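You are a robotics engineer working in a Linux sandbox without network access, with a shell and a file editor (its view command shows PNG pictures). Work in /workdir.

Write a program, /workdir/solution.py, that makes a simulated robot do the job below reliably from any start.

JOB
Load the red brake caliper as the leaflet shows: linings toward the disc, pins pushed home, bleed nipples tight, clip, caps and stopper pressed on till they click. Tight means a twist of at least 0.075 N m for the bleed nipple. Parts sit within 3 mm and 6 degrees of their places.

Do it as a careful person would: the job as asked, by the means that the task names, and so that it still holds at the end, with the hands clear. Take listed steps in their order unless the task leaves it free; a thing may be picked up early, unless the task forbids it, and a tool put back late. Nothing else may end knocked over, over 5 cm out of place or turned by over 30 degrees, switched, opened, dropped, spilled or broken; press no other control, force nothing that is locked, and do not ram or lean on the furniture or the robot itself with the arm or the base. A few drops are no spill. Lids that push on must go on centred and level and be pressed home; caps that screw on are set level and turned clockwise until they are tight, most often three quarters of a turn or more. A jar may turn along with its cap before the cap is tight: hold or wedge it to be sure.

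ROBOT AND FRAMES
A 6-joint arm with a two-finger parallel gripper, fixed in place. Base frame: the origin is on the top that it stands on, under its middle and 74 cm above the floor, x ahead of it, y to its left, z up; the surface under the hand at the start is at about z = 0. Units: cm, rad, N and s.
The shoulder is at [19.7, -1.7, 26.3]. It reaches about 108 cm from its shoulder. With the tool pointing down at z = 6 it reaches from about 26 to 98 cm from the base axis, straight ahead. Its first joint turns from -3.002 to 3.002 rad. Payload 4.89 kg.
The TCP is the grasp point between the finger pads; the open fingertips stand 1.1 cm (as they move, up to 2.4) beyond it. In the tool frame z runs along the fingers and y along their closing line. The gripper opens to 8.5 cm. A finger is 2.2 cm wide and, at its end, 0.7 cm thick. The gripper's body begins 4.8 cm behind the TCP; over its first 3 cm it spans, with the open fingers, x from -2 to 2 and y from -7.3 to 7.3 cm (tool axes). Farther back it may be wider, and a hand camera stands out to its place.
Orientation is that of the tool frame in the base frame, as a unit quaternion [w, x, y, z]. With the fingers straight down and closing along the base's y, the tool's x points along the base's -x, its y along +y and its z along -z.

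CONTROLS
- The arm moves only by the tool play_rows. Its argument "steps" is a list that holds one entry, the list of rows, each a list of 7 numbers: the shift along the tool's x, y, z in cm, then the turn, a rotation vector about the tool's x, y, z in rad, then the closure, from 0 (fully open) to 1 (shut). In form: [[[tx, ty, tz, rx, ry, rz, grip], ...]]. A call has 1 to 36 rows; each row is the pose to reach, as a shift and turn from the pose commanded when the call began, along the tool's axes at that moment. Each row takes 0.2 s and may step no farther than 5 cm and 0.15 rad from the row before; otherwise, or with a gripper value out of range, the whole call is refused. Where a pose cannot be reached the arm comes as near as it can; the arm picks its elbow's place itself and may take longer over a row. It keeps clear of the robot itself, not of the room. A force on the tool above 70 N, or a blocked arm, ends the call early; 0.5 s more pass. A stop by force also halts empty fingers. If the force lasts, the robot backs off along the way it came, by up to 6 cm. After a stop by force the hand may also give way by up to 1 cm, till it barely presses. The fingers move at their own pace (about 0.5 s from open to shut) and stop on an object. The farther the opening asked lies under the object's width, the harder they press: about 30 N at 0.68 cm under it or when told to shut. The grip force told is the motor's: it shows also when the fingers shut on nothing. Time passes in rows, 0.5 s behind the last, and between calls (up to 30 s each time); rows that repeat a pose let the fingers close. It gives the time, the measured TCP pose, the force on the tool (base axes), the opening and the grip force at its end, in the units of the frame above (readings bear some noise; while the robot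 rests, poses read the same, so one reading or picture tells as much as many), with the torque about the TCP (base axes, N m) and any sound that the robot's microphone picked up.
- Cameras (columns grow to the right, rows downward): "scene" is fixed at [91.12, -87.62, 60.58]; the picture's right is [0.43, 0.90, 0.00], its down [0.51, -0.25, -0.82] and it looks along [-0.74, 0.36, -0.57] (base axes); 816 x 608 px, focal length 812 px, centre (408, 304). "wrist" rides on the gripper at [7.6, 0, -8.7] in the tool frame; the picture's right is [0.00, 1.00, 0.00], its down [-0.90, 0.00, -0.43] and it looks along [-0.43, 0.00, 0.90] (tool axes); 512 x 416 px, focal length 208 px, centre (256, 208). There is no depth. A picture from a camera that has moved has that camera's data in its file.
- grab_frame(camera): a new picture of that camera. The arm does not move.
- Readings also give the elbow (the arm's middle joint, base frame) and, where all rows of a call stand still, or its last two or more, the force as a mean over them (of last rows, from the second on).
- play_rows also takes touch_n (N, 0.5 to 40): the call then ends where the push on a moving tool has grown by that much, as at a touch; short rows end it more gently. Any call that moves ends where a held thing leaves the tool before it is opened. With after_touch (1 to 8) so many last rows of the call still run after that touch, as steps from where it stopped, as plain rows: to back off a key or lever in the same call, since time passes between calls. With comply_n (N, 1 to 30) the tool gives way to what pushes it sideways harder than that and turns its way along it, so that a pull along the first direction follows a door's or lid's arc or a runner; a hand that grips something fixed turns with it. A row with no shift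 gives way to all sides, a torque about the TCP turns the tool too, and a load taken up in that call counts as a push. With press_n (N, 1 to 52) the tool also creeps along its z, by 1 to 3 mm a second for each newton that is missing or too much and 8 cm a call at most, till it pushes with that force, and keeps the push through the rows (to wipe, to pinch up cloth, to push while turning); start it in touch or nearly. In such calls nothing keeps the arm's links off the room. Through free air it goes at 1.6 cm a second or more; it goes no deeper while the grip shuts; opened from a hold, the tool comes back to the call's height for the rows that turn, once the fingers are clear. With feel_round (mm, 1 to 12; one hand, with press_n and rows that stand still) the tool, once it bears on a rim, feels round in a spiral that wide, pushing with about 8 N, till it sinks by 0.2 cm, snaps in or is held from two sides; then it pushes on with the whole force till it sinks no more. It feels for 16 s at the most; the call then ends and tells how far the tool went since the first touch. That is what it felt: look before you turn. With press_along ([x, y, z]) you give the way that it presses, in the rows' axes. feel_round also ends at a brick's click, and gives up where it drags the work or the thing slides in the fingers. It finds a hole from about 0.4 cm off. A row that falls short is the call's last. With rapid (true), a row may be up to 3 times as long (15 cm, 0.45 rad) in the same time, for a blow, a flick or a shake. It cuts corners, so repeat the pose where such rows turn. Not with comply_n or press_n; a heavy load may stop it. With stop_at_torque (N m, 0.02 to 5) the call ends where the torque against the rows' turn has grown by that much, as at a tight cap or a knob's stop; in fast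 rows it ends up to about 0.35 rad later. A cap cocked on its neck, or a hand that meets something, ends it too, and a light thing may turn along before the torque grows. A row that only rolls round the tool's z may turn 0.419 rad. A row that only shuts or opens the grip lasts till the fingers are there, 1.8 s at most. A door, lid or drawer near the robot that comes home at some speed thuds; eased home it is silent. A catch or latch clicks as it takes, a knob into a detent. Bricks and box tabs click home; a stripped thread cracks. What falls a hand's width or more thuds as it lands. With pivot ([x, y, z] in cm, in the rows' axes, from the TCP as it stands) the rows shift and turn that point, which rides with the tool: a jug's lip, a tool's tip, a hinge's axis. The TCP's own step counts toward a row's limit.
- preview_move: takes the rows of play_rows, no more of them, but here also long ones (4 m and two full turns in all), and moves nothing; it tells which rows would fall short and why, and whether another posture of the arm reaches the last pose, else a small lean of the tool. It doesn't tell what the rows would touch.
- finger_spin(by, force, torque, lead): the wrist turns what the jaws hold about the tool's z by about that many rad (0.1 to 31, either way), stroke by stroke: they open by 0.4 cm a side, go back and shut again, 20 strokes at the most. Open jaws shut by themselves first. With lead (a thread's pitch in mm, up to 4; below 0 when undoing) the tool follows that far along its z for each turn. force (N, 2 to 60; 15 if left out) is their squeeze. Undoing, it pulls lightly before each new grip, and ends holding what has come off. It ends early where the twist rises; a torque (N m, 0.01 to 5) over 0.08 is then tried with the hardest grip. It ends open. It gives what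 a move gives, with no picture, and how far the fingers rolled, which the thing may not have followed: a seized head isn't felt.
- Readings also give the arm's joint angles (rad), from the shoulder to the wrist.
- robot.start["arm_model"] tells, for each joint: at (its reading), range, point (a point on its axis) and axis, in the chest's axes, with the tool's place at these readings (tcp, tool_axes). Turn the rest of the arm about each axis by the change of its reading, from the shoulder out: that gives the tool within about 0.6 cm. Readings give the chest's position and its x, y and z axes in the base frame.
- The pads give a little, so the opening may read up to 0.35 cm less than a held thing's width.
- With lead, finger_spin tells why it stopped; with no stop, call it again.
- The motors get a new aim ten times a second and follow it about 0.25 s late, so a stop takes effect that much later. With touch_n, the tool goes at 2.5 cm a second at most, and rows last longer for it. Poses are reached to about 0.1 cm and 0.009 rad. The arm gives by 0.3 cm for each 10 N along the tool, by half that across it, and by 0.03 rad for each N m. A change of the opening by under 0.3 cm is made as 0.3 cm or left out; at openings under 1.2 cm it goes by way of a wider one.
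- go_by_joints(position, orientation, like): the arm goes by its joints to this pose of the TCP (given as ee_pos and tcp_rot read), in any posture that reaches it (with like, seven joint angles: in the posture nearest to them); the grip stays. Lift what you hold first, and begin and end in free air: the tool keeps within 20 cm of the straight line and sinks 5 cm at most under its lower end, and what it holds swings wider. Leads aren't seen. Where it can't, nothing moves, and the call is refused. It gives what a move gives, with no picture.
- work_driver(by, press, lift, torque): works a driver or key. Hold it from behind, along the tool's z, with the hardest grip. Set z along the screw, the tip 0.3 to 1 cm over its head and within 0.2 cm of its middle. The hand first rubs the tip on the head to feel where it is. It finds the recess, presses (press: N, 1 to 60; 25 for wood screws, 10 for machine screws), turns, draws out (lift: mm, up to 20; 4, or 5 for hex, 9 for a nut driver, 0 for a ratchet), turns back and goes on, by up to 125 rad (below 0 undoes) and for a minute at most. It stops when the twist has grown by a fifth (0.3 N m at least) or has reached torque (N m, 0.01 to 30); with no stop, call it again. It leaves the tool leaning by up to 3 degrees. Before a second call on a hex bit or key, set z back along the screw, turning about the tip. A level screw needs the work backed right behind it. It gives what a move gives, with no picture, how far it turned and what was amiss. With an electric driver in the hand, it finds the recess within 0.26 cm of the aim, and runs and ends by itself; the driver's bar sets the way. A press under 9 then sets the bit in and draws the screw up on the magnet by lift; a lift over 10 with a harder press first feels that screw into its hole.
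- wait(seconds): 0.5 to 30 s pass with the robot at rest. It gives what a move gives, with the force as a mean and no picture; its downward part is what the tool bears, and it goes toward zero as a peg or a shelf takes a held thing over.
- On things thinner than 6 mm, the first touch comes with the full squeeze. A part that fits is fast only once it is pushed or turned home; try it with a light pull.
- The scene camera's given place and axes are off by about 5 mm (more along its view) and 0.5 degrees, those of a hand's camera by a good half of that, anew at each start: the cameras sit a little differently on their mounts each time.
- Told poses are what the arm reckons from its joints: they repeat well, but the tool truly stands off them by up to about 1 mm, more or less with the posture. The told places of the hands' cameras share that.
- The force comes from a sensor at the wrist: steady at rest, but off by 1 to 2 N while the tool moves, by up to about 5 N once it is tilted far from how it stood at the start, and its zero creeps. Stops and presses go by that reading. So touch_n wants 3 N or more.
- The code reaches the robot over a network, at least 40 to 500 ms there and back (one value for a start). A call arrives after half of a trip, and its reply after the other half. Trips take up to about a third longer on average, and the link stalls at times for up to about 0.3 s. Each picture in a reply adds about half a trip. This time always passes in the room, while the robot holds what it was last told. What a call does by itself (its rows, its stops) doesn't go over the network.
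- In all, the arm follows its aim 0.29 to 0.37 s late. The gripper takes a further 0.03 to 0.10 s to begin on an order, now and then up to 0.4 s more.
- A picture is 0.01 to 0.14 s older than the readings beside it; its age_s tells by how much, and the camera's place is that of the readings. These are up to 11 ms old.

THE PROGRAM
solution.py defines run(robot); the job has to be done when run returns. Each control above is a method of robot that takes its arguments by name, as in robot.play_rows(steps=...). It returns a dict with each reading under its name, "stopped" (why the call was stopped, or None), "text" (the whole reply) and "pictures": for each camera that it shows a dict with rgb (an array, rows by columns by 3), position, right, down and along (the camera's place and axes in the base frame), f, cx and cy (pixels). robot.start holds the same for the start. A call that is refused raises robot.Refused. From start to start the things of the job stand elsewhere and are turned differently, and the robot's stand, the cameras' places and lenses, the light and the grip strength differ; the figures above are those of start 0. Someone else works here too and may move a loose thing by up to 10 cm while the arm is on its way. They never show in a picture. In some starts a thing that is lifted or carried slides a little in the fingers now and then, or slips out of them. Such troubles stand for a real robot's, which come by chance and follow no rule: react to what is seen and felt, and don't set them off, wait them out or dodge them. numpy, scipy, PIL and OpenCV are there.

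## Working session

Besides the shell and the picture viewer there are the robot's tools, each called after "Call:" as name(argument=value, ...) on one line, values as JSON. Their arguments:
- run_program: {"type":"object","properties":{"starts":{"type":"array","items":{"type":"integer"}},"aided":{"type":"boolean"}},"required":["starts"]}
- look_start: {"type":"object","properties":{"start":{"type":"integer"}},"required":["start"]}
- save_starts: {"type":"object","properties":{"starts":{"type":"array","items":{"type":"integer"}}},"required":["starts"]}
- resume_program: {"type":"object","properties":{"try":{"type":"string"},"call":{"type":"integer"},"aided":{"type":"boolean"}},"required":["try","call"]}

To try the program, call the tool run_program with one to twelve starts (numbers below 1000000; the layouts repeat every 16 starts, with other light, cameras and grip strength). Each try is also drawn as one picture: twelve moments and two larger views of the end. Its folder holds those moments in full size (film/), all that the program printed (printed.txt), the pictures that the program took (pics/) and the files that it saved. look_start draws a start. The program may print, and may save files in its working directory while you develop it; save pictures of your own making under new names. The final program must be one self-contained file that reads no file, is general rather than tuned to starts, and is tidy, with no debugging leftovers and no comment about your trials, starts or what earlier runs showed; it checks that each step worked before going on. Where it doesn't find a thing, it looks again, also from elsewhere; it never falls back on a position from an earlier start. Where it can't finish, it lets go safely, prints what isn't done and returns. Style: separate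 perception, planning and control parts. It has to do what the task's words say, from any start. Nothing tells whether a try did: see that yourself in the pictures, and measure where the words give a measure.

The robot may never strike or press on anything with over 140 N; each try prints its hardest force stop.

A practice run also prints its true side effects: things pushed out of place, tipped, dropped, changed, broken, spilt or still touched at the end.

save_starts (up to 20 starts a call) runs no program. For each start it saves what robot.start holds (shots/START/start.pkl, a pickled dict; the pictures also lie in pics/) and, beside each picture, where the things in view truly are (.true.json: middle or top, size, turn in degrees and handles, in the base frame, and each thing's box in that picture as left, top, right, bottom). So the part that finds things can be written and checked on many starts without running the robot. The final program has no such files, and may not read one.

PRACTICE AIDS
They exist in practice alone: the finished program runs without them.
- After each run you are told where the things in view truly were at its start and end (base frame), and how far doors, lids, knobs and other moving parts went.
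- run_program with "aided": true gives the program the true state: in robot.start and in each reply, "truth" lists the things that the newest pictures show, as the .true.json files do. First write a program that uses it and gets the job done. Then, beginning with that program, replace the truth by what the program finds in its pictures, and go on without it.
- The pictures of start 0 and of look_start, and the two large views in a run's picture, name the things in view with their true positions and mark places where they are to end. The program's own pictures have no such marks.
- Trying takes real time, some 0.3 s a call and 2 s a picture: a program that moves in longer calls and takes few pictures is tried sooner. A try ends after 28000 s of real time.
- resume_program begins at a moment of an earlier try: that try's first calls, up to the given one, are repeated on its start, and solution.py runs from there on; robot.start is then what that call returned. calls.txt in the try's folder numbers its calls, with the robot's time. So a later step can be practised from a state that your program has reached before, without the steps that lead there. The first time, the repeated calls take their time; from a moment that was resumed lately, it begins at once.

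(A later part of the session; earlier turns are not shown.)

```bash
cd /workdir; cat src/30_view.py src/32_edges.py src/34_parts.py
```

```text
# ======================================================================================
# Perception
# ======================================================================================

@dataclass(eq=False)
class Body:
    """A shape at a place."""
    shape: Shape
    pose: np.ndarray


class View:
    """One picture and the pose of the camera that took it."""

    def __init__(self, picture, hand=(), mount=np.eye(4), table=None):
        axes = np.transpose([picture[name] for name in ("right", "down", "along")])
        self.told = rigid(Rotation.from_matrix(axes).as_matrix(), picture["position"])
        self.camera = self.told @ mount
        self.rgb, self.hand, self.table = picture["rgb"], list(hand), table
        self.focal, self.centre = picture["f"], np.array([picture["cx"], picture["cy"]]) - 0.5
        self.size = np.array(self.rgb.shape[1::-1])

    def window(self, centre, radius):
        """The piece of the picture around a point, or None if that is out of sight."""
        pixel, depth = self.project(centre)
        if depth < 2 or not self.shows(pixel):
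            return None
        half = radius * self.focal / depth * length(self.rays(pixel)) + 8
        low = np.maximum(pixel - half, 0).astype(int)
        piece = copy.copy(self)
        piece.rgb = self.rgb[low[1]:int(pixel[1] + half), low[0]:int(pixel[0] + half)]
        piece.centre, piece.size = self.centre - low, np.array(piece.rgb.shape[1::-1])
        piece.pixels_per_cm = self.focal / depth
        return piece

    def shrunk(self, factor):
        """A coarser copy of a window whose expectation is known."""
        small = copy.copy(self)
        for name in ("rgb", "tone", "depth", "material"):
            way = cv2.INTER_AREA if name in ("rgb", "tone") else cv2.INTER_NEAREST_EXACT
            setattr(small, name, cv2.resize(getattr(self, name), None, None, factor, factor, way))
        small.focal, small.centre = self.focal * factor, (self.centre + 0.5) * factor - 0.5
        small.size = np.array(small.rgb.shape[1::-1])
        return small

    def project(self, points):
        """Pixels and depths of points."""
        local = (points - origin(self.camera)) @ self.camera[:3, :3]
        depth = local[..., 2]
        return local[..., :2] / np.maximum(depth, 0.1)[..., None] * self.focal + self.centre, depth

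    def shows(self, pixels, border=0):
        return ((pixels >= border) & (pixels <= self.size - 1 - border)).all(-1)

    def rays(self, pixels):
        """Directions through pixels, scaled to a depth of one."""
        flat = (pixels - self.centre) / self.focal
        return rotate(self.camera, np.concatenate([flat, np.ones_like(flat[..., :1])], -1))

    def render(self, bodies):
        """The depth and the material that each pixel should show."""
        slopes = [((np.arange(n) - c) / self.focal).astype(np.float32)
                  for n, c in zip(self.size, self.centre)]
        upward = self.camera[2, :3].astype(np.float32)
        fall = -(upward[0] * slopes[0] + upward[1] * slopes[1][:, None] + upward[2])
        depth = np.float32(self.camera[2, 3]) / np.maximum(fall, 1e-3)
        material = np.full(depth.shape, TABLE, np.uint8)
        for body in bodies:
            local = inverse(self.camera) @ body.pose
            for solid in body.shape.solids:
                pixels, depths = self.project(transform(body.pose, solid.corners))
                low = np.clip(np.floor(pixels.min(0)), 0, self.size).astype(int)
                high = np.clip(np.ceil(pixels.max(0)) + 1, 0, self.size).astype(int)
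                normals = rotate(local, solid.planes[:, :3])
                gaps = solid.planes[:, 3] - normals @ origin(local)
                if depths.max() < 1 or gaps.max() < 0 or (high <= low).any():
                    continue
                cols, rows = slice(low[0], high[0]), slice(low[1], high[1])
                near, far = np.zeros_like(depth[rows, cols]), depth[rows, cols].copy()
                for (a, b, c), gap in zip(normals.astype(np.float32), gaps.astype(np.float32)):
                    approach = -(a * slopes[0][cols] + (b * slopes[1][rows, None] + c))
                    if gap > 0:
                        np.maximum(near, gap / np.maximum(approach, 1e-6), out=near)
                    else:
                        np.minimum(far, gap / np.minimum(approach, -1e-6), out=far)
                hit = near < far
                depth[rows, cols][hit], material[rows, cols][hit] = near[hit], solid.material
        return depth, material

    def expect(self, bodies):
        """Notes what the picture should show, with the hand in front of it."""
        self.depth, self.material = self.render(self.hand + bodies)
        hand = np.where(self.material == HAND, self.depth, np.inf)
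        self.depth = np.minimum(self.depth, cv2.erode(hand, np.ones((5, 5), np.uint8)))
        smooth = cv2.GaussianBlur(np.float32(self.rgb), (0, 0), 0.6)
        grey = smooth.mean(-1, keepdims=True)
        self.tone = grey + 2.5 * cv2.GaussianBlur(smooth - grey, (0, 0), 0.6)
        return self


def sample(image, pixels):
    """The values of an image between its pixels."""
    flat = pixels.reshape(-1, 2).astype(np.float32)
    rows = np.resize(flat, (len(flat) // 1024 + 1, 1024, 2))
    values = cv2.remap(image, rows, None, cv2.INTER_LINEAR, borderMode=cv2.BORDER_REPLICATE)
    return values.reshape((-1,) + image.shape[2:])[:len(flat)].reshape(
        pixels.shape[:-1] + image.shape[2:])


def self_hidden(shape, eye, points):
    """Which points of a shape its own solids hide from an eye, all in the shape's frame."""
    sights = unit(eye - points)
    hidden = np.zeros(len(points), bool)
    for solid in shape.solids:
        gaps = points @ solid.planes[:, :3].T + solid.planes[:, 3] + 0.015
        approach = -sights @ solid.planes[:, :3].T
        enter = np.where(gaps > 0, gaps / np.maximum(approach, 1e-9), 0).max(1)
        leave = np.where(approach < 0, gaps / np.minimum(approach, -1e-9), 1e3).min(1)
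        hidden |= (enter < leave) & (enter > 0)
    return hidden


def trace(view, body, reach):
    """Matches a body's visible edges with the steps in a picture, up to `reach` pixels away.

    Gives the points, how a shift of each moves it across its edge, the misses, and weights.
    """
    edges = body.shape.edges
    eye = transform(inverse(body.pose), origin(view.camera)[None])[0]
    first, second = (dot(edges[:, k:k + 3], eye - edges[:, :3]) > 0 for k in (6, 9))
    edges = edges[(first != second) | (first & (edges[:, 13] > 0))]
    points = transform(body.pose, edges[:, :3])
    pixels, depths = view.project(points)
    keep = view.shows(pixels, reach + 2) & (sample(view.depth, pixels) > depths - 0.7)
    keep[keep] = ~self_hidden(body.shape, eye, edges[keep, :3])
    edges, points, pixels, depths = edges[keep], points[keep], pixels[keep], depths[keep]
    spans = view.project(points + rotate(body.pose, edges[:, 3:6]) * edges[:, 12:13])[0] - pixels
    along = unit(spans)
    across = along[:, ::-1] * (1, -1)
    offsets = np.arange(-reach - 1, reach + 1.1, 0.5)
    grid = (pixels[:, None, None] + offsets[:, None, None] * across[:, None, None]
            + np.array([-1, 0, 1])[:, None] * along[:, None, None])
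    profiles = sample(view.tone, grid).mean(2)
    steps = length(profiles[:, 2:] - profiles[:, :-2])
    steps *= 6 / np.sqrt(profiles.mean((1, 2)) + 10)[:, None]
    before, here, after = steps[:, :-2], steps[:, 1:-1], steps[:, 2:]
    places = offsets[2:-2] + 0.25 * (before - after) / np.minimum(before + after - 2 * here, -1e-6)
    merit = ((here >= before) & (here > after)) * here / (here + 8)
    best = np.arange(len(points)), np.argmax(merit * np.exp(-(offsets[2:-2] / reach) ** 2), 1)
    weights = merit[best] ** 2 * np.minimum(length(spans), 4) / 4
    inward = dot(across, pixels - view.centre) / view.focal
    slopes = rotate(view.camera, np.c_[across, -inward]) * (view.focal / depths)[:, None]
    return points, slopes, np.clip(places[best], -reach, reach), weights


def leverage(points, slopes, pivot):
    """How the misses change with a shift and with a turn about the pivot."""
    return np.c_[slopes, np.cross(points - pivot, slopes)]


def robust_step(rows, misses, weights, stiffness, pull, spread):
    """The least-squares step that discounts stray matches and heeds a prior."""
    step = np.zeros(rows.shape[1])
    for scale in np.geomspace(spread, 0.5, 5):
        trust = weights / (1 + ((misses - rows @ step) / scale) ** 2) ** 2
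        step = np.linalg.solve((rows.T * trust) @ rows + stiffness,
                               (rows.T * trust) @ misses + stiffness @ pull)
    return step, trust.sum() / max(weights.sum(), 1e-6)


def calibrate(views, bench, clutter):
    """Fits the bench and the camera's seat on the hand to several pictures at once."""
    stiffness = np.diag(np.r_[5, 5, 0.05, 0.001, 0.001, 0.5, [0.3] * 3, [0.006] * 3] ** -2.0)
    mount = inverse(views[0].told) @ views[0].camera
    for reach in (9, 6, 4, 3, 2, 2):
        blocks = []
        for view in views:
            if reach in (9, 3):
                view.expect([bench] + clutter)
            points, slopes, misses, weights = trace(view, bench, reach)
            seat = leverage(points, slopes, origin(view.camera)).reshape(-1, 3) @ view.camera[:3, :3]
            rows = np.c_[leverage(points, slopes, origin(bench.pose)), -seat.reshape(-1, 6)]
            blocks.append((rows, misses, weights))
        pull = np.r_[0, 0, -bench.pose[2, 3], np.cross(bench.pose[:3, 2], Z), -untwist(mount)]
        step, agreement = robust_step(*map(np.concatenate, zip(*blocks)), stiffness, pull, reach)
        bench.pose, mount = nudge(bench.pose, step[:6]), mount @ twist(step[6:])
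        for view in views:
            view.camera = view.told @ mount
    return mount, agreement


def polish(body, rounds, spread):
    """Draws a body onto the edges in pictures; `spread` is the covariance of its pose.

    Each round gives the pictures and how many pixels away an edge is sought.
    """
    before, stiffness = body.pose, np.linalg.inv(spread)
    for views, reach in rounds:
        points, slopes, misses, weights = map(
            np.concatenate, zip(*[trace(view, body, reach) for view in views]))
        pull = np.r_[origin(before) - origin(body.pose), untwist(before @ inverse(body.pose))[3:]]
        body.pose = nudge(body.pose, robust_step(leverage(points, slopes, origin(body.pose)),
                                                 misses, weights, stiffness, pull, reach)[0])


# Per material, the mean and the spread of three logarithms taken relative to the table:
# brightness, red over green, and green over blue.
COLOURS = {TABLE: ((0, 0, 0), (0.25, 0.025, 0.022)),
           RED: ((-0.75, 0.8, 0), (0.5, 0.28, 0.07)),
           PLATE: ((-0.8, 0.08, -0.09), (0.38, 0.05, 0.035)),
           WOOD: ((-0.3, 0.19, 0.12), (0.42, 0.03, 0.035)),
           PAPER: ((0.3, 0.07, -0.09), (0.25, 0.025, 0.04)),
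           BLUE: ((-0.8, -0.22, -0.38), (0.4, 0.11, 0.1)),
           LINING: ((-0.4, 0.1, -0.05), (0.33, 0.025, 0.025)),
           STEEL: ((-0.1, 0.07, -0.08), (0.5, 0.04, 0.06)),
           MIRROR: ((-0.4, 0.11, 0), (0.4, 0.05, 0.06)),
           SPRING: ((-0.65, 0.06, -0.1), (0.28, 0.025, 0.03)),
           BRASS: ((-0.35, 0.3, 0.68), (0.38, 0.06, 0.14)),
           RUBBER: ((-1.05, 0.06, -0.1), (0.27, 0.03, 0.03)),
           YELLOW: ((-0.1, 0.245, 1.0), (0.33, 0.035, 0.2)),
           HAND: ((-1.0, 0.06, -0.04), (0.55, 0.05, 0.06))}


def table_colour(views, bench):
    """The colour of the table round the bench, in pictures whose expectation is known."""
    spots = transform(bench, np.mgrid[-30:31, -20:15, :1].reshape(3, -1).T)
    colours = []
    for view in views:
        pixels = view.project(spots)[0]
        cols, rows = pixels[view.shows(pixels)].astype(int).T
        colours.append(view.rgb[rows, cols][view.material[rows, cols] == TABLE])
    return np.median(np.concatenate(colours), 0)


def evidence(view, materials):
    """Per material and pixel, from -1 to 1: is it that material rather than the expected one?"""
    smooth = cv2.GaussianBlur(np.float32(view.rgb), (0, 0), 0.8)
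    red, green, blue = cv2.split(np.log(smooth / np.float32(view.table) + 0.08))
    hues = (red + green + blue) / 3, red - green, green - blue

    def likeness(material):
        return -sum(((hue - mean) / spread) ** 2 / 2 + float(np.log(spread))
                    for hue, mean, spread in zip(hues, *COLOURS[material]))

    rival = np.zeros_like(red)
    for other in np.unique(view.material):
        near = cv2.dilate(np.uint8(view.material == other), np.ones((5, 5), np.uint8))
        rival = np.maximum(rival, near * likeness(other))
    return [np.clip((likeness(material) - rival) / 3, -1, 1) for material in materials]


def grain(image, blur):
    """How clearly each pixel lies on an edge, times the cosine and sine of twice its heading."""
    dx, dy = (cv2.Sobel(image, -1, k, 1 - k, scale=1 / 8) for k in (1, 0))
    noise = 0.16 * (image.mean(-1) + 10)
    xx, yy, xy = (cv2.GaussianBlur(dot(a, b), (0, 0), 0.7) for a, b in ((dx, dx), (dy, dy), (dx, dy)))
    strength = np.sqrt(xx + yy)
    ridge = (strength / (cv2.dilate(strength, np.ones((5, 5), np.uint8)) + 1e-3)) ** 2
    return [cv2.GaussianBlur(part * ridge / (xx + yy + noise), (0, 0), blur)
            for part in (yy - xx, -2 * xy)]


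@lru_cache(maxsize=None)
def outlooks(shape):
    """A thinned set of skin and edge samples, and from which directions each is in sight."""
    steps = np.arange(0.5, 150)
    rise, round_ = 1 - steps / 75, steps * 2.399963
    directions = np.c_[np.sqrt(1 - rise ** 2)[:, None] * np.c_[np.cos(round_), np.sin(round_)], rise]
    skin = shape.skin[np.linspace(0, len(shape.skin) - 1, 200).astype(int)]
    sights = [np.array([~self_hidden(shape, 20 * direction, rows[:, :3]) for direction in directions])
              for rows in (skin, shape.edges)]
    return directions, skin, *sights


class Clues:
    """Tells how well a shape at each of many poses would explain one picture."""

    def __init__(self, window, shape):
        view = window.shrunk(min(40 / (shape.radius * window.pixels_per_cm), 1))
        self.window, self.view, self.shape = window, view, shape
        self.directions, self.skin, self.skin_seen, self.edges_seen = outlooks(shape)
        self.materials = np.unique(self.skin[:, 6]).astype(int)
        self.colours = [cv2.merge([cv2.GaussianBlur(layer, (0, 0), 0.8), view.depth])
                        for layer in evidence(view, self.materials)]
        self.grain = cv2.merge(grain(view.tone, 0.8) + [view.depth])

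    def _project(self, local, points):
        x, y, z = np.moveaxis(np.float32(local[:, :3] @ np.c_[points, np.ones(len(points))].T), 1, 0)
        scale = np.float32(self.view.focal) / np.maximum(z, 1)
        return x * scale + float(self.view.centre[0]), y * scale + float(self.view.centre[1]), z

    def weigh(self, poses):
        """Per pose: the colour evidence, the area in sight, the edge evidence, their length."""
        local = inverse(self.view.camera) @ poses
        eyes = origin(inverse(local))
        side = np.argmax(eyes @ self.directions.T, 1)

        def facing(rows, k):
            return np.float32(eyes @ rows[:, k:k + 3].T - dot(rows[:, :3], rows[:, k:k + 3]))

        agree = area = 0
        for material, image in zip(self.materials, self.colours):
            own = self.skin[:, 6] == material
            x, y, z = self._project(local, self.skin[own, :3])
            found = cv2.remap(image, x, y, cv2.INTER_LINEAR)
            size = (np.maximum(facing(self.skin[own], 3), 0) / np.maximum(z, 1) ** 3
                    * (found[..., 1] > z - 0.4) * self.skin_seen[:, own][side])
            agree, area = agree + dot(size, found[..., 0]), area + size.sum(1)
        patch = (self.view.focal * self.shape.spacing) ** 2 * len(self.shape.skin) / len(self.skin)
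        edges = self.shape.edges
        x, y, z = self._project(local, edges[:, :3])
        dx, dy, _ = self._project(local, edges[:, :3] + edges[:, 3:6] * edges[:, 12:13])
        dx, dy, found = dx - x, dy - y, cv2.remap(self.grain, x, y, cv2.INTER_LINEAR)
        first, second = facing(edges, 6) > 0, facing(edges, 9) > 0
        drawn = (((first != second) | (first & (edges[:, 13] > 0)))
                 & (found[..., 2] > z - 0.4) & self.edges_seen[side])
        span = np.hypot(dx, dy) + 1e-6
        match = (found[..., 0] * (dx * dx - dy * dy) + found[..., 1] * 2 * dx * dy) / span
        return np.stack([agree * patch, area * patch, dot(match, drawn), dot(span, drawn)], -1)


def merit(clues, poses):
    """The support for each pose in all pictures, in pixels, and the most that it could get."""
    agree, area, match, span = sum(clue.weigh(poses) for clue in clues).T
    worth = 1.2 * np.sqrt(area.mean() / len(clues)) ** 0.7
    return agree + worth * (match - 0.15 * span), area + worth * 0.5 * span + 150


def refine(clues, pose, spread):
    """A pose drawn onto the edges in the pictures, first in their coarse copies."""
    body = Body(clues[0].shape, pose)
    polish(body, [([clue.view for clue in clues], 3)]
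           + [([clue.window for clue in clues], reach) for reach in (3, 2, 2)], spread)
    return body.pose


def best_views(views, centre, radius, bodies, count, share=0.5):
    """Windows round a point in the nearest pictures that show more than a share of the place."""
    windows = []
    for view in sorted(views, key=lambda view: length(origin(view.camera) - centre)):
        window = view.window(centre, radius)
        if window and len(windows) < count:
            pixels, depths = window.project(centre + 0.5 * np.r_[np.eye(3), -np.eye(3)[:2]])
            if (sample(window.expect(bodies).depth, pixels) > depths - 0.5).mean() > share:
                windows.append(window)
    return windows


def lying_poses(shape, terrain, centre, scatter, count, dice):
    """Random ways in which a shape may have come to rest near a point."""
    sides = np.r_[turn(X, circle(4)), turn(Y, np.array([-90, 90]) * DEG)]
    lean = dice.normal(size=(count, 3)) * dice.choice([0.03, 0.1, 0.5], (count, 1))
    poses = (twist(np.c_[centre + scatter * dice.normal(size=(count, 3)), lean])
             @ turn(Z, dice.uniform(0, 2 * np.pi, count)) @ sides[dice.integers(6, size=count)])
    poses[:, 2, 3] -= terrain.above(transform(poses, shape.feet), terrain.narrowed).min(1)
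    return poses


def locate(shape, windows, terrain, seeds, known):
    """Climbs from the seeds to the pose that best explains the pictures. Also rates it, up to 1."""
    clues, dice = [Clues(window, shape) for window in windows], np.random.default_rng(0)

    def rate(poses):
        support, most = merit(clues, poses)
        feet = transform(poses, shape.feet)
        sunk = np.maximum(-terrain.above(feet, terrain.narrowed).min(1) - 0.05, 0)
        afloat = np.maximum(terrain.above(feet, terrain.widened[2]).min(1) - 0.05, 0)
        return support - most.mean() * (0.5 * np.minimum(sunk, 1.5) + 0.2 * np.minimum(afloat, 1))

    poses, scores = seeds, rate(seeds)
    for count, stride in zip((32, 32, 16, 16, 8, 8, 8, 4, 4, 4), np.geomspace(0.3, 0.04, 10)):
        kept = distinct(shape, poses[np.argsort(-scores)], count)
        sizes = stride * np.r_[1, 1, 0.5, np.full(3, 1.5 / shape.radius)] * shape.radius ** 0.4
        steps = dice.normal(size=(len(kept), 320 // count, 6)) * sizes
        steps *= dice.random(steps.shape) < 0.6
        steps[:, 0] = 0
        tried = nudge(kept[:, None], steps)
        rated = rate(tried.reshape(-1, 4, 4)).reshape(len(kept), -1)
        poses, scores = tried[np.arange(len(kept)), rated.argmax(1)], rated.max(1)
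    spread = np.diag([0.2] * 3 + [0.1] * 3) ** 2
    poses = np.array([refine(clues, pose, spread) for pose in (*poses, *known)])
    scores, most = rate(poses), merit(clues, poses)[1]
    return poses[scores.argmax()], scores.max() / most[scores.argmax()]


def distinct(shape, poses, count):
    """The first poses of a list, leaving out those that nearly repeat an earlier one."""
    marks = np.c_[origin(poses) / shape.radius, poses[:, :3, 2]]
    if not shape.round:
        marks = np.c_[marks, poses[:, :3, 1]]
    free, kept = np.ones(len(poses), bool), []
    while free.any() and len(kept) < count:
        kept.append(free.argmax())
        free &= length(marks - marks[kept[-1]]) > 0.45
    return poses[kept]


def right_way_round(cap, windows):
    """Turns a cap's pose so that its open end is where the pictures show a dark middle."""
    vote = 0
    for view in windows:
        facing = unit(origin(view.camera) - origin(cap)) @ cap[:3, 2]
        middle, rim = (np.median(sample(view.tone.mean(-1), view.project(transform(
            cap, ring(0.72 * np.sign(facing) * Z, Z, radius)))[0])) + 3 for radius in (0.15, 0.56))
        vote += (abs(facing) > 0.25) * facing * np.log(middle / rim / 0.62)
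    return cap if vote >= 0 else cap @ turn(X, np.pi)


def sightings(shape, views, bodies, terrain, count):
    """The spots on the bench where most pictures agree on a part's colours."""
    cell = 0.3
    grid = np.moveaxis(np.mgrid[-34:34.5:cell, -28:30:cell, :1], 0, -1)[:, :, 0]
    spots = transform(bodies[0].pose, grid)
    spots[..., 2] -= terrain.above(spots, terrain.height)
    allowed = np.ones(spots.shape[:2], bool)
    for leaflet in (body for body in bodies if body.shape is LEAFLET):
        across, behind, _ = np.moveaxis(transform(inverse(leaflet.pose), spots), -1, 0)
        allowed = behind < np.clip(np.abs(across) - 21.5, 0, 8) - 0.3
    allowed &= (np.abs(grid[..., 0]) < 31) | (grid[..., 1] < 16)
    spots = spots + np.array([0.3, 0.9])[:, None, None, None] * Z
    votes, weights = 0, 0.3
    for view in views:
        view = copy.copy(view).expect(bodies)
        pixels, depths = view.project(spots)
        seen = view.shows(pixels, 2) & (sample(view.depth, pixels) > depths - 0.3)
        weight = seen * np.minimum(25 / np.maximum(depths, 1), 2)
        colours = np.max(evidence(view, [solid.material for solid in shape.solids]), 0)
        votes, weights = votes + weight * sample(colours, pixels), weights + weight
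    support = np.maximum((votes / weights).max(0) + 0.3, 0) ** 2 * allowed * (weights[0] > 1)
    support = ndimage.gaussian_filter(support, 0.3 * shape.radius / cell) * allowed
    peaks = support * (support == ndimage.maximum_filter(support, int(1.5 * shape.radius / cell)))
    order = np.argsort(-peaks, axis=None)[:count]
    return spots[1].reshape(-1, 3)[order[peaks.ravel()[order] > 0.04]]


def examine(shape, views, bodies, terrain, spot, scatter, known=()):
    """The best fit of a part near a spot, and its rating."""
    windows = best_views(views, spot, shape.radius + 2.5 * scatter + 0.5, bodies, 4)
    if not windows:
        return None, 0
    seeds = lying_poses(shape, terrain, spot, scatter, 1500, np.random.default_rng(0))
    pose, rating = locate(shape, windows, terrain, np.array([*known, *seeds]), known)
    return (right_way_round(pose, windows) if shape is CAP else pose), rating
```

```bash
cd /workdir; cat src/36_bench.py src/38_world.py src/40_plan.py
```

```text
def slide_to_best(rate, poses):
    """Slides and turns poses on the table toward the best rating."""
    dice = np.random.default_rng(0)
    for stride in np.geomspace(2.5, 0.15, 10):
        poses = poses[np.argsort(-rate(poses))[:10]]
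        steps = stride * dice.normal(size=(10, 20, 6)) * (1, 1, 0, 0, 0, 0.04)
        poses = np.r_[poses, nudge(poses[:, None], steps).reshape(-1, 4, 4)]
    ratings = rate(poses)
    return poses[ratings.argmax()], ratings.max()


def spot_bench(view):
    """The bench's pose in a picture from afar, found by its colours, and a rating up to 1."""
    red, green, blue = cv2.split(np.log(cv2.GaussianBlur(np.float32(view.rgb), (0, 0), 1) + 12))
    is_red, is_blue = red - np.maximum(green, blue) > 0.45, blue - red > 0.25
    is_wood = ~is_red & (red - green > 0.09) & (green - blue > 0.13)
    is_dark = ~is_red & ~is_wood & (green < np.median(green) - 0.3)
    is_blue = cv2.dilate(np.uint8(is_blue), np.ones((7, 7), np.uint8))
    masks = cv2.GaussianBlur(np.float32(np.dstack([is_red, is_wood, is_dark, is_blue])), (0, 0), 1)
    skin = np.concatenate([BENCH.skin[::7]] + [PAD.skin[::9] + (RACK_X, y, 4, 0, 0, 0, 0)
                                               for y in PAD_SLOTS])
    kinds = (skin[:, 6:] == (RED, WOOD, PLATE, BLUE)) * np.array([1, 0.6, 0.6, 1.5])

    def rate(poses):
        eyes = transform(inverse(poses), origin(view.camera)[None])
        facing = np.maximum(dot(unit(eyes - skin[:, :3]), skin[:, 3:6]), 0) * (skin[:, 2] > 0.1)
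        pixels = view.project(transform(poses, skin[:, :3]))[0]
        hits = sample(masks, pixels) * view.shows(pixels)[..., None]
        return dot(facing, dot(hits, kinds)) / (facing @ kinds.sum(1))

    _, _, stats, centres = cv2.connectedComponentsWithStats(np.uint8(is_red))
    rays = view.rays(centres[1:][np.argsort(-stats[1:, cv2.CC_STAT_AREA])[:6]])
    rays = rays[rays[:, 2] < -0.1]
    if not len(rays):
        return None, 0
    places = (origin(view.camera) + rays * (4 - view.camera[2, 3]) / rays[:, 2:]) * (1, 1, 0)
    pose, rating = slide_to_best(rate, (shift(places)[:, None] @ turn(Z, circle(36))).reshape(-1, 4, 4))
    other, other_rating = slide_to_best(rate, np.tile(pose @ turn(Z, np.pi), (10, 1, 1)))
    return (pose, rating) if rating > other_rating else (other, other_rating)


def spot_leaflet(views, bench):
    """The leaflet's pose behind the caliper: white within the rim of its page, and not beyond."""
    pairs = []
    for inset in (0.4, 1.2, 3):
        pairs += [(inset * PAGE + x * X, x * X - inset * Y) for x in range(-20, 21, 2)]
        pairs += [(up * PAGE + side * (21 - inset) * X, up * PAGE + side * (21 + inset) * X)
                  for up in (1, 3, 5, 7) for side in (-1, 1)]
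    points, signs = np.reshape(pairs, (-1, 3)), np.tile([1, -1], len(pairs))
    views = [copy.copy(view).expect([bench]) for view in views]
    whites = [np.maximum(evidence(view, [PAPER])[0], 0) for view in views]

    def rate(poses):
        total = 0
        for view, white in zip(views, whites):
            pixels, depths = view.project(transform(poses, points))
            seen = view.shows(pixels) & (sample(view.depth, pixels) > depths - 2)
            both = np.repeat(seen[:, ::2] & seen[:, 1::2], 2, axis=1)
            total = total + (both * sample(white, pixels)) @ signs
        return total

    grid = np.mgrid[-16:17:4, 12:28:1.5, :1, :1, :1, -0.3:0.31:0.1].reshape(6, -1).T
    return slide_to_best(rate, bench.pose @ twist(grid))[0]


@dataclass(eq=False)
class Part(Body):
    """A part and its last known pose, if it has been seen."""
    kind: Kind = None
    home: bool = False


def best_fit(shape, windows, poses, spread):
    """The pose out of many that best explains the pictures, drawn onto them, and its rating."""
    clues = [Clues(window, shape) for window in windows]
    pose = refine(clues, poses[merit(clues, poses)[0].argmax()], spread)
    support, most = merit(clues, pose[None])
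    return pose, support[0] / most[0]


def looseness(pose, slack, *motions):
    """The covariance of a pose that is a little loose all round and freer in some motions."""
    spread = np.diag([slack] * 3 + [slack / 3] * 3) ** 2
    for pivot, glide, axis in motions:
        motion = np.r_[glide + np.cross(axis, origin(pose) - pivot), axis]
        spread += np.outer(motion, motion)
    return spread


class World:
    """What is known of the bench, of the parts and of the wrist camera."""

    def __init__(self, bench):
        self.mount, self.table = np.eye(4), None
        self.parts = [Part(kind.shape, None, kind) for kind in KINDS for _ in kind.seats]
        self.place_bench(bench)

    def place_bench(self, pose):
        """Expects the larger parts in their racks and the leaflet anywhere behind the caliper."""
        self.bench, self.leaflet = Body(BENCH, pose), Body(LEAFLET_ZONE, pose)
        for kind in KINDS:
            for part, store in zip(self.of(kind), kind.stores):
                part.pose = pose @ store

    def of(self, kind):
        return [part for part in self.parts if part.kind is kind]

    def bodies(self, without=None):
        return [self.bench, self.leaflet] + [part for part in self.parts
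                                             if part is not without and part.pose is not None]

    def terrain(self, without=None):
        return Terrain(self.bench.pose, self.bodies(without))

    def learn_bench(self, views):
        """Fits the bench and the camera, and notes the table's colour. Rates the fit, up to 1."""
        self.mount, agreement = calibrate(views, self.bench, self.bodies()[2:])
        self.place_bench(self.bench.pose)
        self.table = table_colour(views, self.bench.pose)
        for view in views:
            view.table = self.table
        return agreement

    def candidates(self, part, views, count):
        """Poses at which the pictures may show a part, the likeliest first, and their ratings."""
        bodies, terrain, shape = self.bodies(part), self.terrain(part), part.shape
        fits = [examine(shape, views, bodies, terrain, spot, 0.25 * shape.radius)
                for spot in sightings(shape, views, bodies, terrain, count)]
        return sorted((fit for fit in fits if fit[1] > 0.1), key=lambda fit: -fit[1])

    def fit_lying(self, part, views):
        """A part's pose near its last one, and a rating."""
        return examine(part.shape, views, self.bodies(part), self.terrain(part), origin(part.pose),
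                       0.25 * part.shape.radius, [part.pose])

    def fit_in_place(self, part, views, poses):
        """The best of some poses of a part, and a rating; none if it is out of sight."""
        windows = best_views(views, origin(poses[0]), part.shape.radius + np.ptp(
            origin(poses), axis=0).max() + 1, self.bodies(part), 4, share=-1)
        if not windows:
            return poses[0], None
        return best_fit(part.shape, windows, poses, looseness(poses[0], 0.12))

    def fit_seated(self, part, views, seat):
        """A part's pose on the way into a seat, and a rating."""
        gaps = np.arange(-0.1, part.kind.entry, 0.1)[:, None, None]
        rolls = turn(Z, np.arange(0, 60 if part.shape is NIPPLE else 1, 10) * DEG)
        poses = shift(-gaps * rotate(self.bench.pose, part.kind.way)) @ seat @ rolls
        return self.fit_in_place(part, views, poses.reshape(-1, 4, 4))

    def fit_held(self, part, view, tool, width):
        """The pose of the part in the hand, which may have slid or swung, and a rating."""
        pads = tool @ shift(0, 0, fingertip(width) - 0.5)
        window = view.window(origin(pads @ shift(0, 0, 0.5)), 2 * part.shape.radius + 1.5)
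        windows, (x, y, z), still = [window.expect(self.bodies(part))], pads[:3, :3].T, np.zeros(3)
        spread = looseness(part.pose, 0.015, (still, 0.06 * x, still), (still, 0.06 * z, still),
                           (origin(pads), still, 0.03 * y))
        poses = part.pose @ turn(Z, np.array([0, 30] if part.shape is NIPPLE else [0]) * DEG)
        steady = best_fit(part.shape, windows, poses, spread)
        slides = np.mgrid[-0.9:1:0.15, :1, -0.9:1:0.15, :1, -0.36:0.37:0.06, :1].reshape(6, -1).T
        poses = (pads @ twist(slides) @ inverse(pads))[:, None] @ poses
        slid = best_fit(part.shape, windows, poses.reshape(-1, 4, 4), spread)
        return slid if slid[1] > steady[1] + 0.06 else steady


# ======================================================================================
# Planning
# ======================================================================================

OPEN = 8.5
POINTING_DOWN = turn(X, np.pi)


def upright(position, heading):
    """Tool poses that point straight down, with the camera toward the heading."""
    return shift(position) @ turn(Z, heading) @ POINTING_DOWN


def tilt(tools):
    return np.arccos(np.clip(-tools[..., 2, 2], -1, 1))


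class Kinematics:
    """Closed-form postures of the arm: elbow up, wrist ahead of the forearm."""
    MAST = np.array([-9, -16, 0])

    def __init__(self, start):
        model, chest = start["arm_model"], np.array(start["chest position"])
        used = np.any(model["axis"], axis=1)
        axes, points = unit(np.array(model["axis"])[used]), np.array(model["point"])[used] + chest
        wrist = points[4] + axes[4] * dot(points[5] - points[4], axes[4])
        self.limits, self.shoulder = np.array(model["range"])[used], points[0]
        self.offset = dot(wrist - points[0], axes[1])
        self.upper, self.fore, self.link = length(np.cross(
            [points[2] - points[1], points[3] - points[2], wrist - points[3]], axes[1]))
        self.hand = length(model["tcp"] + chest - wrist)

    def posture(self, tools):
        """For tool poses: the reach to spare (cm), the wrist's roll, and points on the links."""
        along = tools[..., :3, 2]
        wrist = origin(tools) - self.hand * along
        radial = wrist - self.shoulder
        radius = np.maximum(length(radial[..., :2]), self.offset)
        swing = np.arctan2(radial[..., 1], radial[..., 0]) - np.arcsin(self.offset / radius)
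        outward = np.stack([np.cos(swing), np.sin(swing), 0 * swing], -1)
        across = np.cross(Z, outward)
        link = unit(np.cross(along, across))
        knuckle = wrist - self.link * link
        ahead, up = dot(knuckle - self.shoulder, outward), knuckle[..., 2] - self.shoulder[2]
        bend = np.arccos(np.clip((ahead ** 2 + up ** 2 - self.upper ** 2 - self.fore ** 2)
                                 / (2 * self.upper * self.fore), -1, 1))
        lean = np.arctan2(ahead, up) - np.arctan2(self.fore * np.sin(bend),
                                                  self.upper + self.fore * np.cos(bend))
        pitch = lean + bend + np.arctan2(link[..., 2], dot(link, outward))
        roll = np.arctan2(dot(tools[..., :3, 0], np.cross(link, along)),
                          -dot(tools[..., :3, 0], link))
        joints = np.stack([swing, lean, bend, pitch, np.arccos(dot(along, across)), roll], -1)
        room = np.minimum(joints - self.limits[:, 0], self.limits[:, 1] - joints)
        forearm = knuckle - self.offset * across
        to_mast = (self.MAST - self.shoulder)[:2]
        nearest = np.clip(outward[..., :2] @ to_mast, self.upper * np.sin(lean), ahead)
        camera = origin(tools) + 8 * (tools[..., :3, 0] - along)
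        spare = np.min([(room - (0.05, 0.05, 0.15, 0.05, 0.05, 0.05)).min(-1) * 20,
                        length(nearest[..., None] * outward[..., :2] - to_mast) - 10.3,
                        length((camera - self.MAST)[..., :2]) - 19, ahead - 16, radius - 27,
                        (3.35 - bend - 0.3 * pitch) * 20, (0.88 - np.abs(dot(along, across))) * 20], 0)
        links = np.stack([wrist + 5 * along, wrist, knuckle, (knuckle + forearm) / 2, forearm], -2)
        return spare, roll, links


@lru_cache(maxsize=None)
def hand_points(opening):
    """Points on the fingers, closely set, and points on the rest of the hand."""
    fingers = [solid for solid in gripper(opening).solids if solid.corners[:, 2].max() > -0.5]
    rest = [solid for solid in gripper(opening).solids if solid not in fingers]
    close = np.concatenate([np.r_[solid.corners, solid.skin_samples(0.45)[:, :3]]
                            for solid in fingers]
                           + [solid.edge_samples(0.25)[:, :3] for solid in fingers[::2]])
    wide = np.concatenate([np.r_[solid.corners, solid.skin_samples(1.1)[:, :3]] for solid in rest])
    return close, wide[wide[:, 2] > -15]


class Terrain:
    """A map of how high things stand on the bench, also widened by several margins."""
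    CELL, REACH = 0.1, np.array([50, 40])
    MARGINS = np.array([0, 0.1, 0.2, 0.4, 0.7, 1.2])

    def __init__(self, bench, bodies):
        self.bench, self.to_map = bench, shift(*self.REACH, 0) @ inverse(bench)
        u, v = [np.arange(-r, r, self.CELL, dtype=np.float32) for r in self.REACH]
        beyond = np.maximum(np.abs(u)[:, None] - 35, 0)
        self.height = np.clip(np.maximum(beyond, (beyond > 0) * 2 * (v - 16)), 0, 27)
        for body in bodies:
            for solid in body.shape.solids:
                self._raise(self.to_map @ body.pose, solid)

    def _raise(self, pose, solid):
        corners = transform(pose, solid.corners)
        cells = corners[:, 1::-1] / self.CELL - 0.5
        left, top, width, height = cv2.boundingRect(np.round(cells).astype(np.int32))
        rows = np.arange(max(top, 0), min(top + height, self.height.shape[0]))
        cols = np.arange(max(left, 0), min(left + width, self.height.shape[1]))
        if not (len(rows) and len(cols)):
            return
        inside = np.zeros((len(rows), len(cols)), np.uint8)
        outline = cv2.convexHull(np.round((cells - (cols[0], rows[0])) * 16).astype(np.int32))
        cv2.fillConvexPoly(inside, outline, 1, shift=4)
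        roof = np.full(inside.shape, corners[:, 2].max())
        normals = rotate(pose, solid.planes[:, :3])
        for (a, b, c), gap in zip(normals, solid.planes[:, 3] - normals @ origin(pose)):
            if c > 0.2:
                roof = np.minimum(roof, -((a * (rows[:, None] + 0.5) + b * (cols + 0.5))
                                          * self.CELL + gap) / c)
        patch = self.height[rows[0]:rows[-1] + 1, cols[0]:cols[-1] + 1]
        np.maximum(patch, roof * inside, out=patch, casting="unsafe")

    @cached_property
    def widened(self):
        layers, layer = [], self.height
        for step in range(round(self.MARGINS[-1] / self.CELL) + 1):
            if np.isclose(self.MARGINS, step * self.CELL).any():
                layers.append(layer)
            layer = cv2.dilate(layer, cv2.getStructuringElement(
                cv2.MORPH_RECT if step % 2 else cv2.MORPH_CROSS, (3, 3)))
        return layers

    @cached_property
    def arm_layer(self):
        return ndimage.maximum_filter(self.height, 90) + 5

    @cached_property
    def narrowed(self):
        return cv2.erode(self.height, np.ones((5, 5), np.uint8))

    def room(self, level):
        """A layer that tells how far it is to anything higher than a level."""
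        return ndimage.distance_transform_edt(self.height <= level) * self.CELL

    def _cells(self, points):
        points = transform(self.to_map, points.reshape(-1, 3)).reshape(points.shape)
        cells = np.clip((points[..., :2] / self.CELL).astype(int), 0,
                        np.subtract(self.height.shape, 1))
        return cells[..., 0] * self.height.shape[1] + cells[..., 1], points[..., 2]

    def above(self, points, layer):
        """How far points stand over one of the layers."""
        cells, heights = self._cells(points)
        return heights - layer.ravel()[cells]

    def grade(self, points, headroom):
        """How many of the margins each set of points keeps; none means that it collides."""
        cells, heights = self._cells(points)
        return sum((heights - layer.ravel()[cells]).min(-1) > headroom for layer in self.widened)


class Planner:
    """Finds postures, paths and viewpoints that keep clear of the terrain."""

    def __init__(self, start):
        self.arm, self.shunned = Kinematics(start), []
        view = View(start["pictures"]["wrist"])
        self.lens = inverse(tool_pose(start)) @ view.told
        self.sight = View(start["pictures"]["wrist"], mount=inverse(view.told) @ self.lens)
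        hidden = self.sight.render([Body(gripper(OPEN), np.eye(4))])[1] == HAND
        self.clear_pixels = ndimage.distance_transform_edt(np.pad(~hidden, 1))[1:-1, 1:-1]

    def headroom(self, terrain, tools, opening, load=None):
        """How far the hand, its load and the arm stand over whatever is near them."""
        close, wide = hand_points(opening)
        points = np.r_[close[::6], wide[::2]]
        if load is not None:
            points = np.r_[points, transform(load.pose, load.shape.corners),
                           transform(load.pose, load.shape.skin[::4, :3])]
        links = self.arm.posture(tools)[2]
        return np.minimum(terrain.above(transform(tools, points), terrain.widened[-1]).min(-1),
                          terrain.above(links, terrain.arm_layer).min(-1))

    def line(self, start, goal, stride=4.0):
        """Poses along a straight line; the tool turns the way that the wrist allows."""
        ends = np.array([start, goal])
        swings = unit(np.cross(-Z, ends[:, :3, 2])) * tilt(ends)[:, None]
        level = inverse(twist(np.c_[0 * swings, swings])) @ ends
        headings = np.arctan2(level[:, 1, 0], level[:, 0, 0])
        short = (headings[1] - headings[0] + np.pi) % (2 * np.pi) - np.pi
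        for spin in (short, short - np.copysign(2 * np.pi, short)):
            count = max(length(origin(goal) - origin(start)) / stride,
                        np.hypot(spin, length(swings[1] - swings[0])) / 0.135, 1)
            t = np.linspace(0, 1, int(np.ceil(count)) + 1)[:, None]
            path = twist(np.c_[origin(start) * (1 - t) + origin(goal) * t,
                               swings[0] * (1 - t) + swings[1] * t])
            path = path @ upright((0, 0, 0), headings[0] + spin * t[:, 0])
            if np.abs(np.diff(self.arm.posture(path)[1])).max() < 1:
                break
        return path[1:]

    def routes(self, terrain, start, goal, opening, load=None):
        """Ways to a pose: straight if that is free, else up, across and down, or by a detour."""
        def join(stops, stride=4.0):
            legs = [self.line(a, b, stride) for a, b in zip(stops, stops[1:])]
            return np.concatenate([np.r_[leg, leg[-1:]] for leg in legs])

        def lacking(stops):
            return 1.2 - self.headroom(terrain, join(stops, 1.5), opening, load).min()

        if lacking([start, goal]) <= 0 and self.arm.posture(self.line(start, goal))[0].min() > -0.5:
            yield join([start, goal])
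        top = max(start[2, 3], goal[2, 3])
        first, last = [shift(0, 0, top - end[2, 3]) @ end for end in (start, goal)]
        hub = origin(terrain.bench @ shift(0, -14, top))
        for stops in ([first, last], [first, rigid(first[:3, :3], origin(last)), last],
                      [first, rigid(last[:3, :3], origin(first)), last],
                      [first, rigid(first[:3, :3], hub), rigid(last[:3, :3], hub), last]):
            lift = shift(0, 0, max(lacking(stops), 0))
            path = join([start, *lift @ np.array(stops), goal])
            if self.arm.posture(path)[0].min() > min(self.arm.posture(start)[0], 0) - 1:
                yield path

    def distaste(self, tools):
        """A cost for tool poses close to those that went wrong before."""
        cost = np.zeros(tools.shape[:-2])
        for other in self.shunned:
            apart = length(origin(tools) - origin(other)) / 2 + length(
                (tools - other)[..., :3, :3].reshape(cost.shape + (9,))) / 0.6
            cost += 4 * np.exp(-apart ** 2)
        return cost

    def allows(self, terrain, tools):
        """Which poses the open hand can take up in free air."""
        good = (self.arm.posture(tools)[0] > 0.5) & (self.distaste(tools) < 1)
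        good[good] = self.headroom(terrain, tools[good], OPEN) > 1.5
        return good

    def aimed(self, frame, heading, pitch, distance):
        """The tool pose whose camera looks at the origin of a frame; angles are in degrees."""
        return (frame @ upright((0, 0, 0), heading * DEG) @ turn(Y, pitch * DEG)
                @ shift(-origin(self.lens @ shift(0, 0, distance))))

    def viewpoints(self, terrain, start, spots, heights, count, whole=True):
        """Tool poses that show the spots from near by and from different sides.

        With `whole`, pictures that hold all of the spots at once are preferred.
        """
        low, high = spots.min(0) - 9, spots.max(0) + 9
        places = np.array(list(itertools.product(*np.linspace(low[:2], high[:2], 9).T, heights)))
        places[:, 2] += spots[:, 2].mean()
        sights = places[:, None] - spots
        rays = spots + np.linspace(0.02, 0.6, 24)[:, None, None, None] * sights
        seen = terrain.above(rays, terrain.height).min(0) > 0
        tools = upright(places, circle(12)[:, None]) @ shift(-origin(self.lens))
        good = self.allows(terrain, tools)
        if not good.any():
            raise Trouble("found no place to look from")
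        tools, place = tools[good], np.nonzero(good)[1]
        pixels = self.sight.project(transform(inverse(tools), spots))[0]
        cols, rows = np.moveaxis(np.clip(pixels, 0, self.sight.size - 1).astype(int), -1, 0)
        framed = self.clear_pixels[rows, cols] > 10
        worth = framed * (seen[place] + 0.02) * (12 / length(sights[place])) ** 2
        if whole:
            worth *= framed.mean(1, keepdims=True) ** 4
        sights = unit(sights[place])
        gains = (np.eye(3) - sights[..., None] * sights[..., None, :]) * worth[..., None, None]
        rolls = self.arm.posture(tools)[1] - self.arm.posture(start)[1]
        known, chosen = 0.03 * np.eye(3), []
        for _ in range(count):
            effort = 0.3 / count * np.abs(rolls[:, None] - np.r_[0, rolls[chosen]]).min(1)
            best = np.argmax(np.log(np.linalg.det(known + gains)).mean(1) - effort)
            known, gains[place == place[best]] = known + gains[best], 0
            chosen.append(best)
        chosen.sort(key=lambda index: rolls[index])
        return tools[chosen if abs(rolls[chosen[0]]) < abs(rolls[chosen[-1]]) else chosen[::-1]]
```

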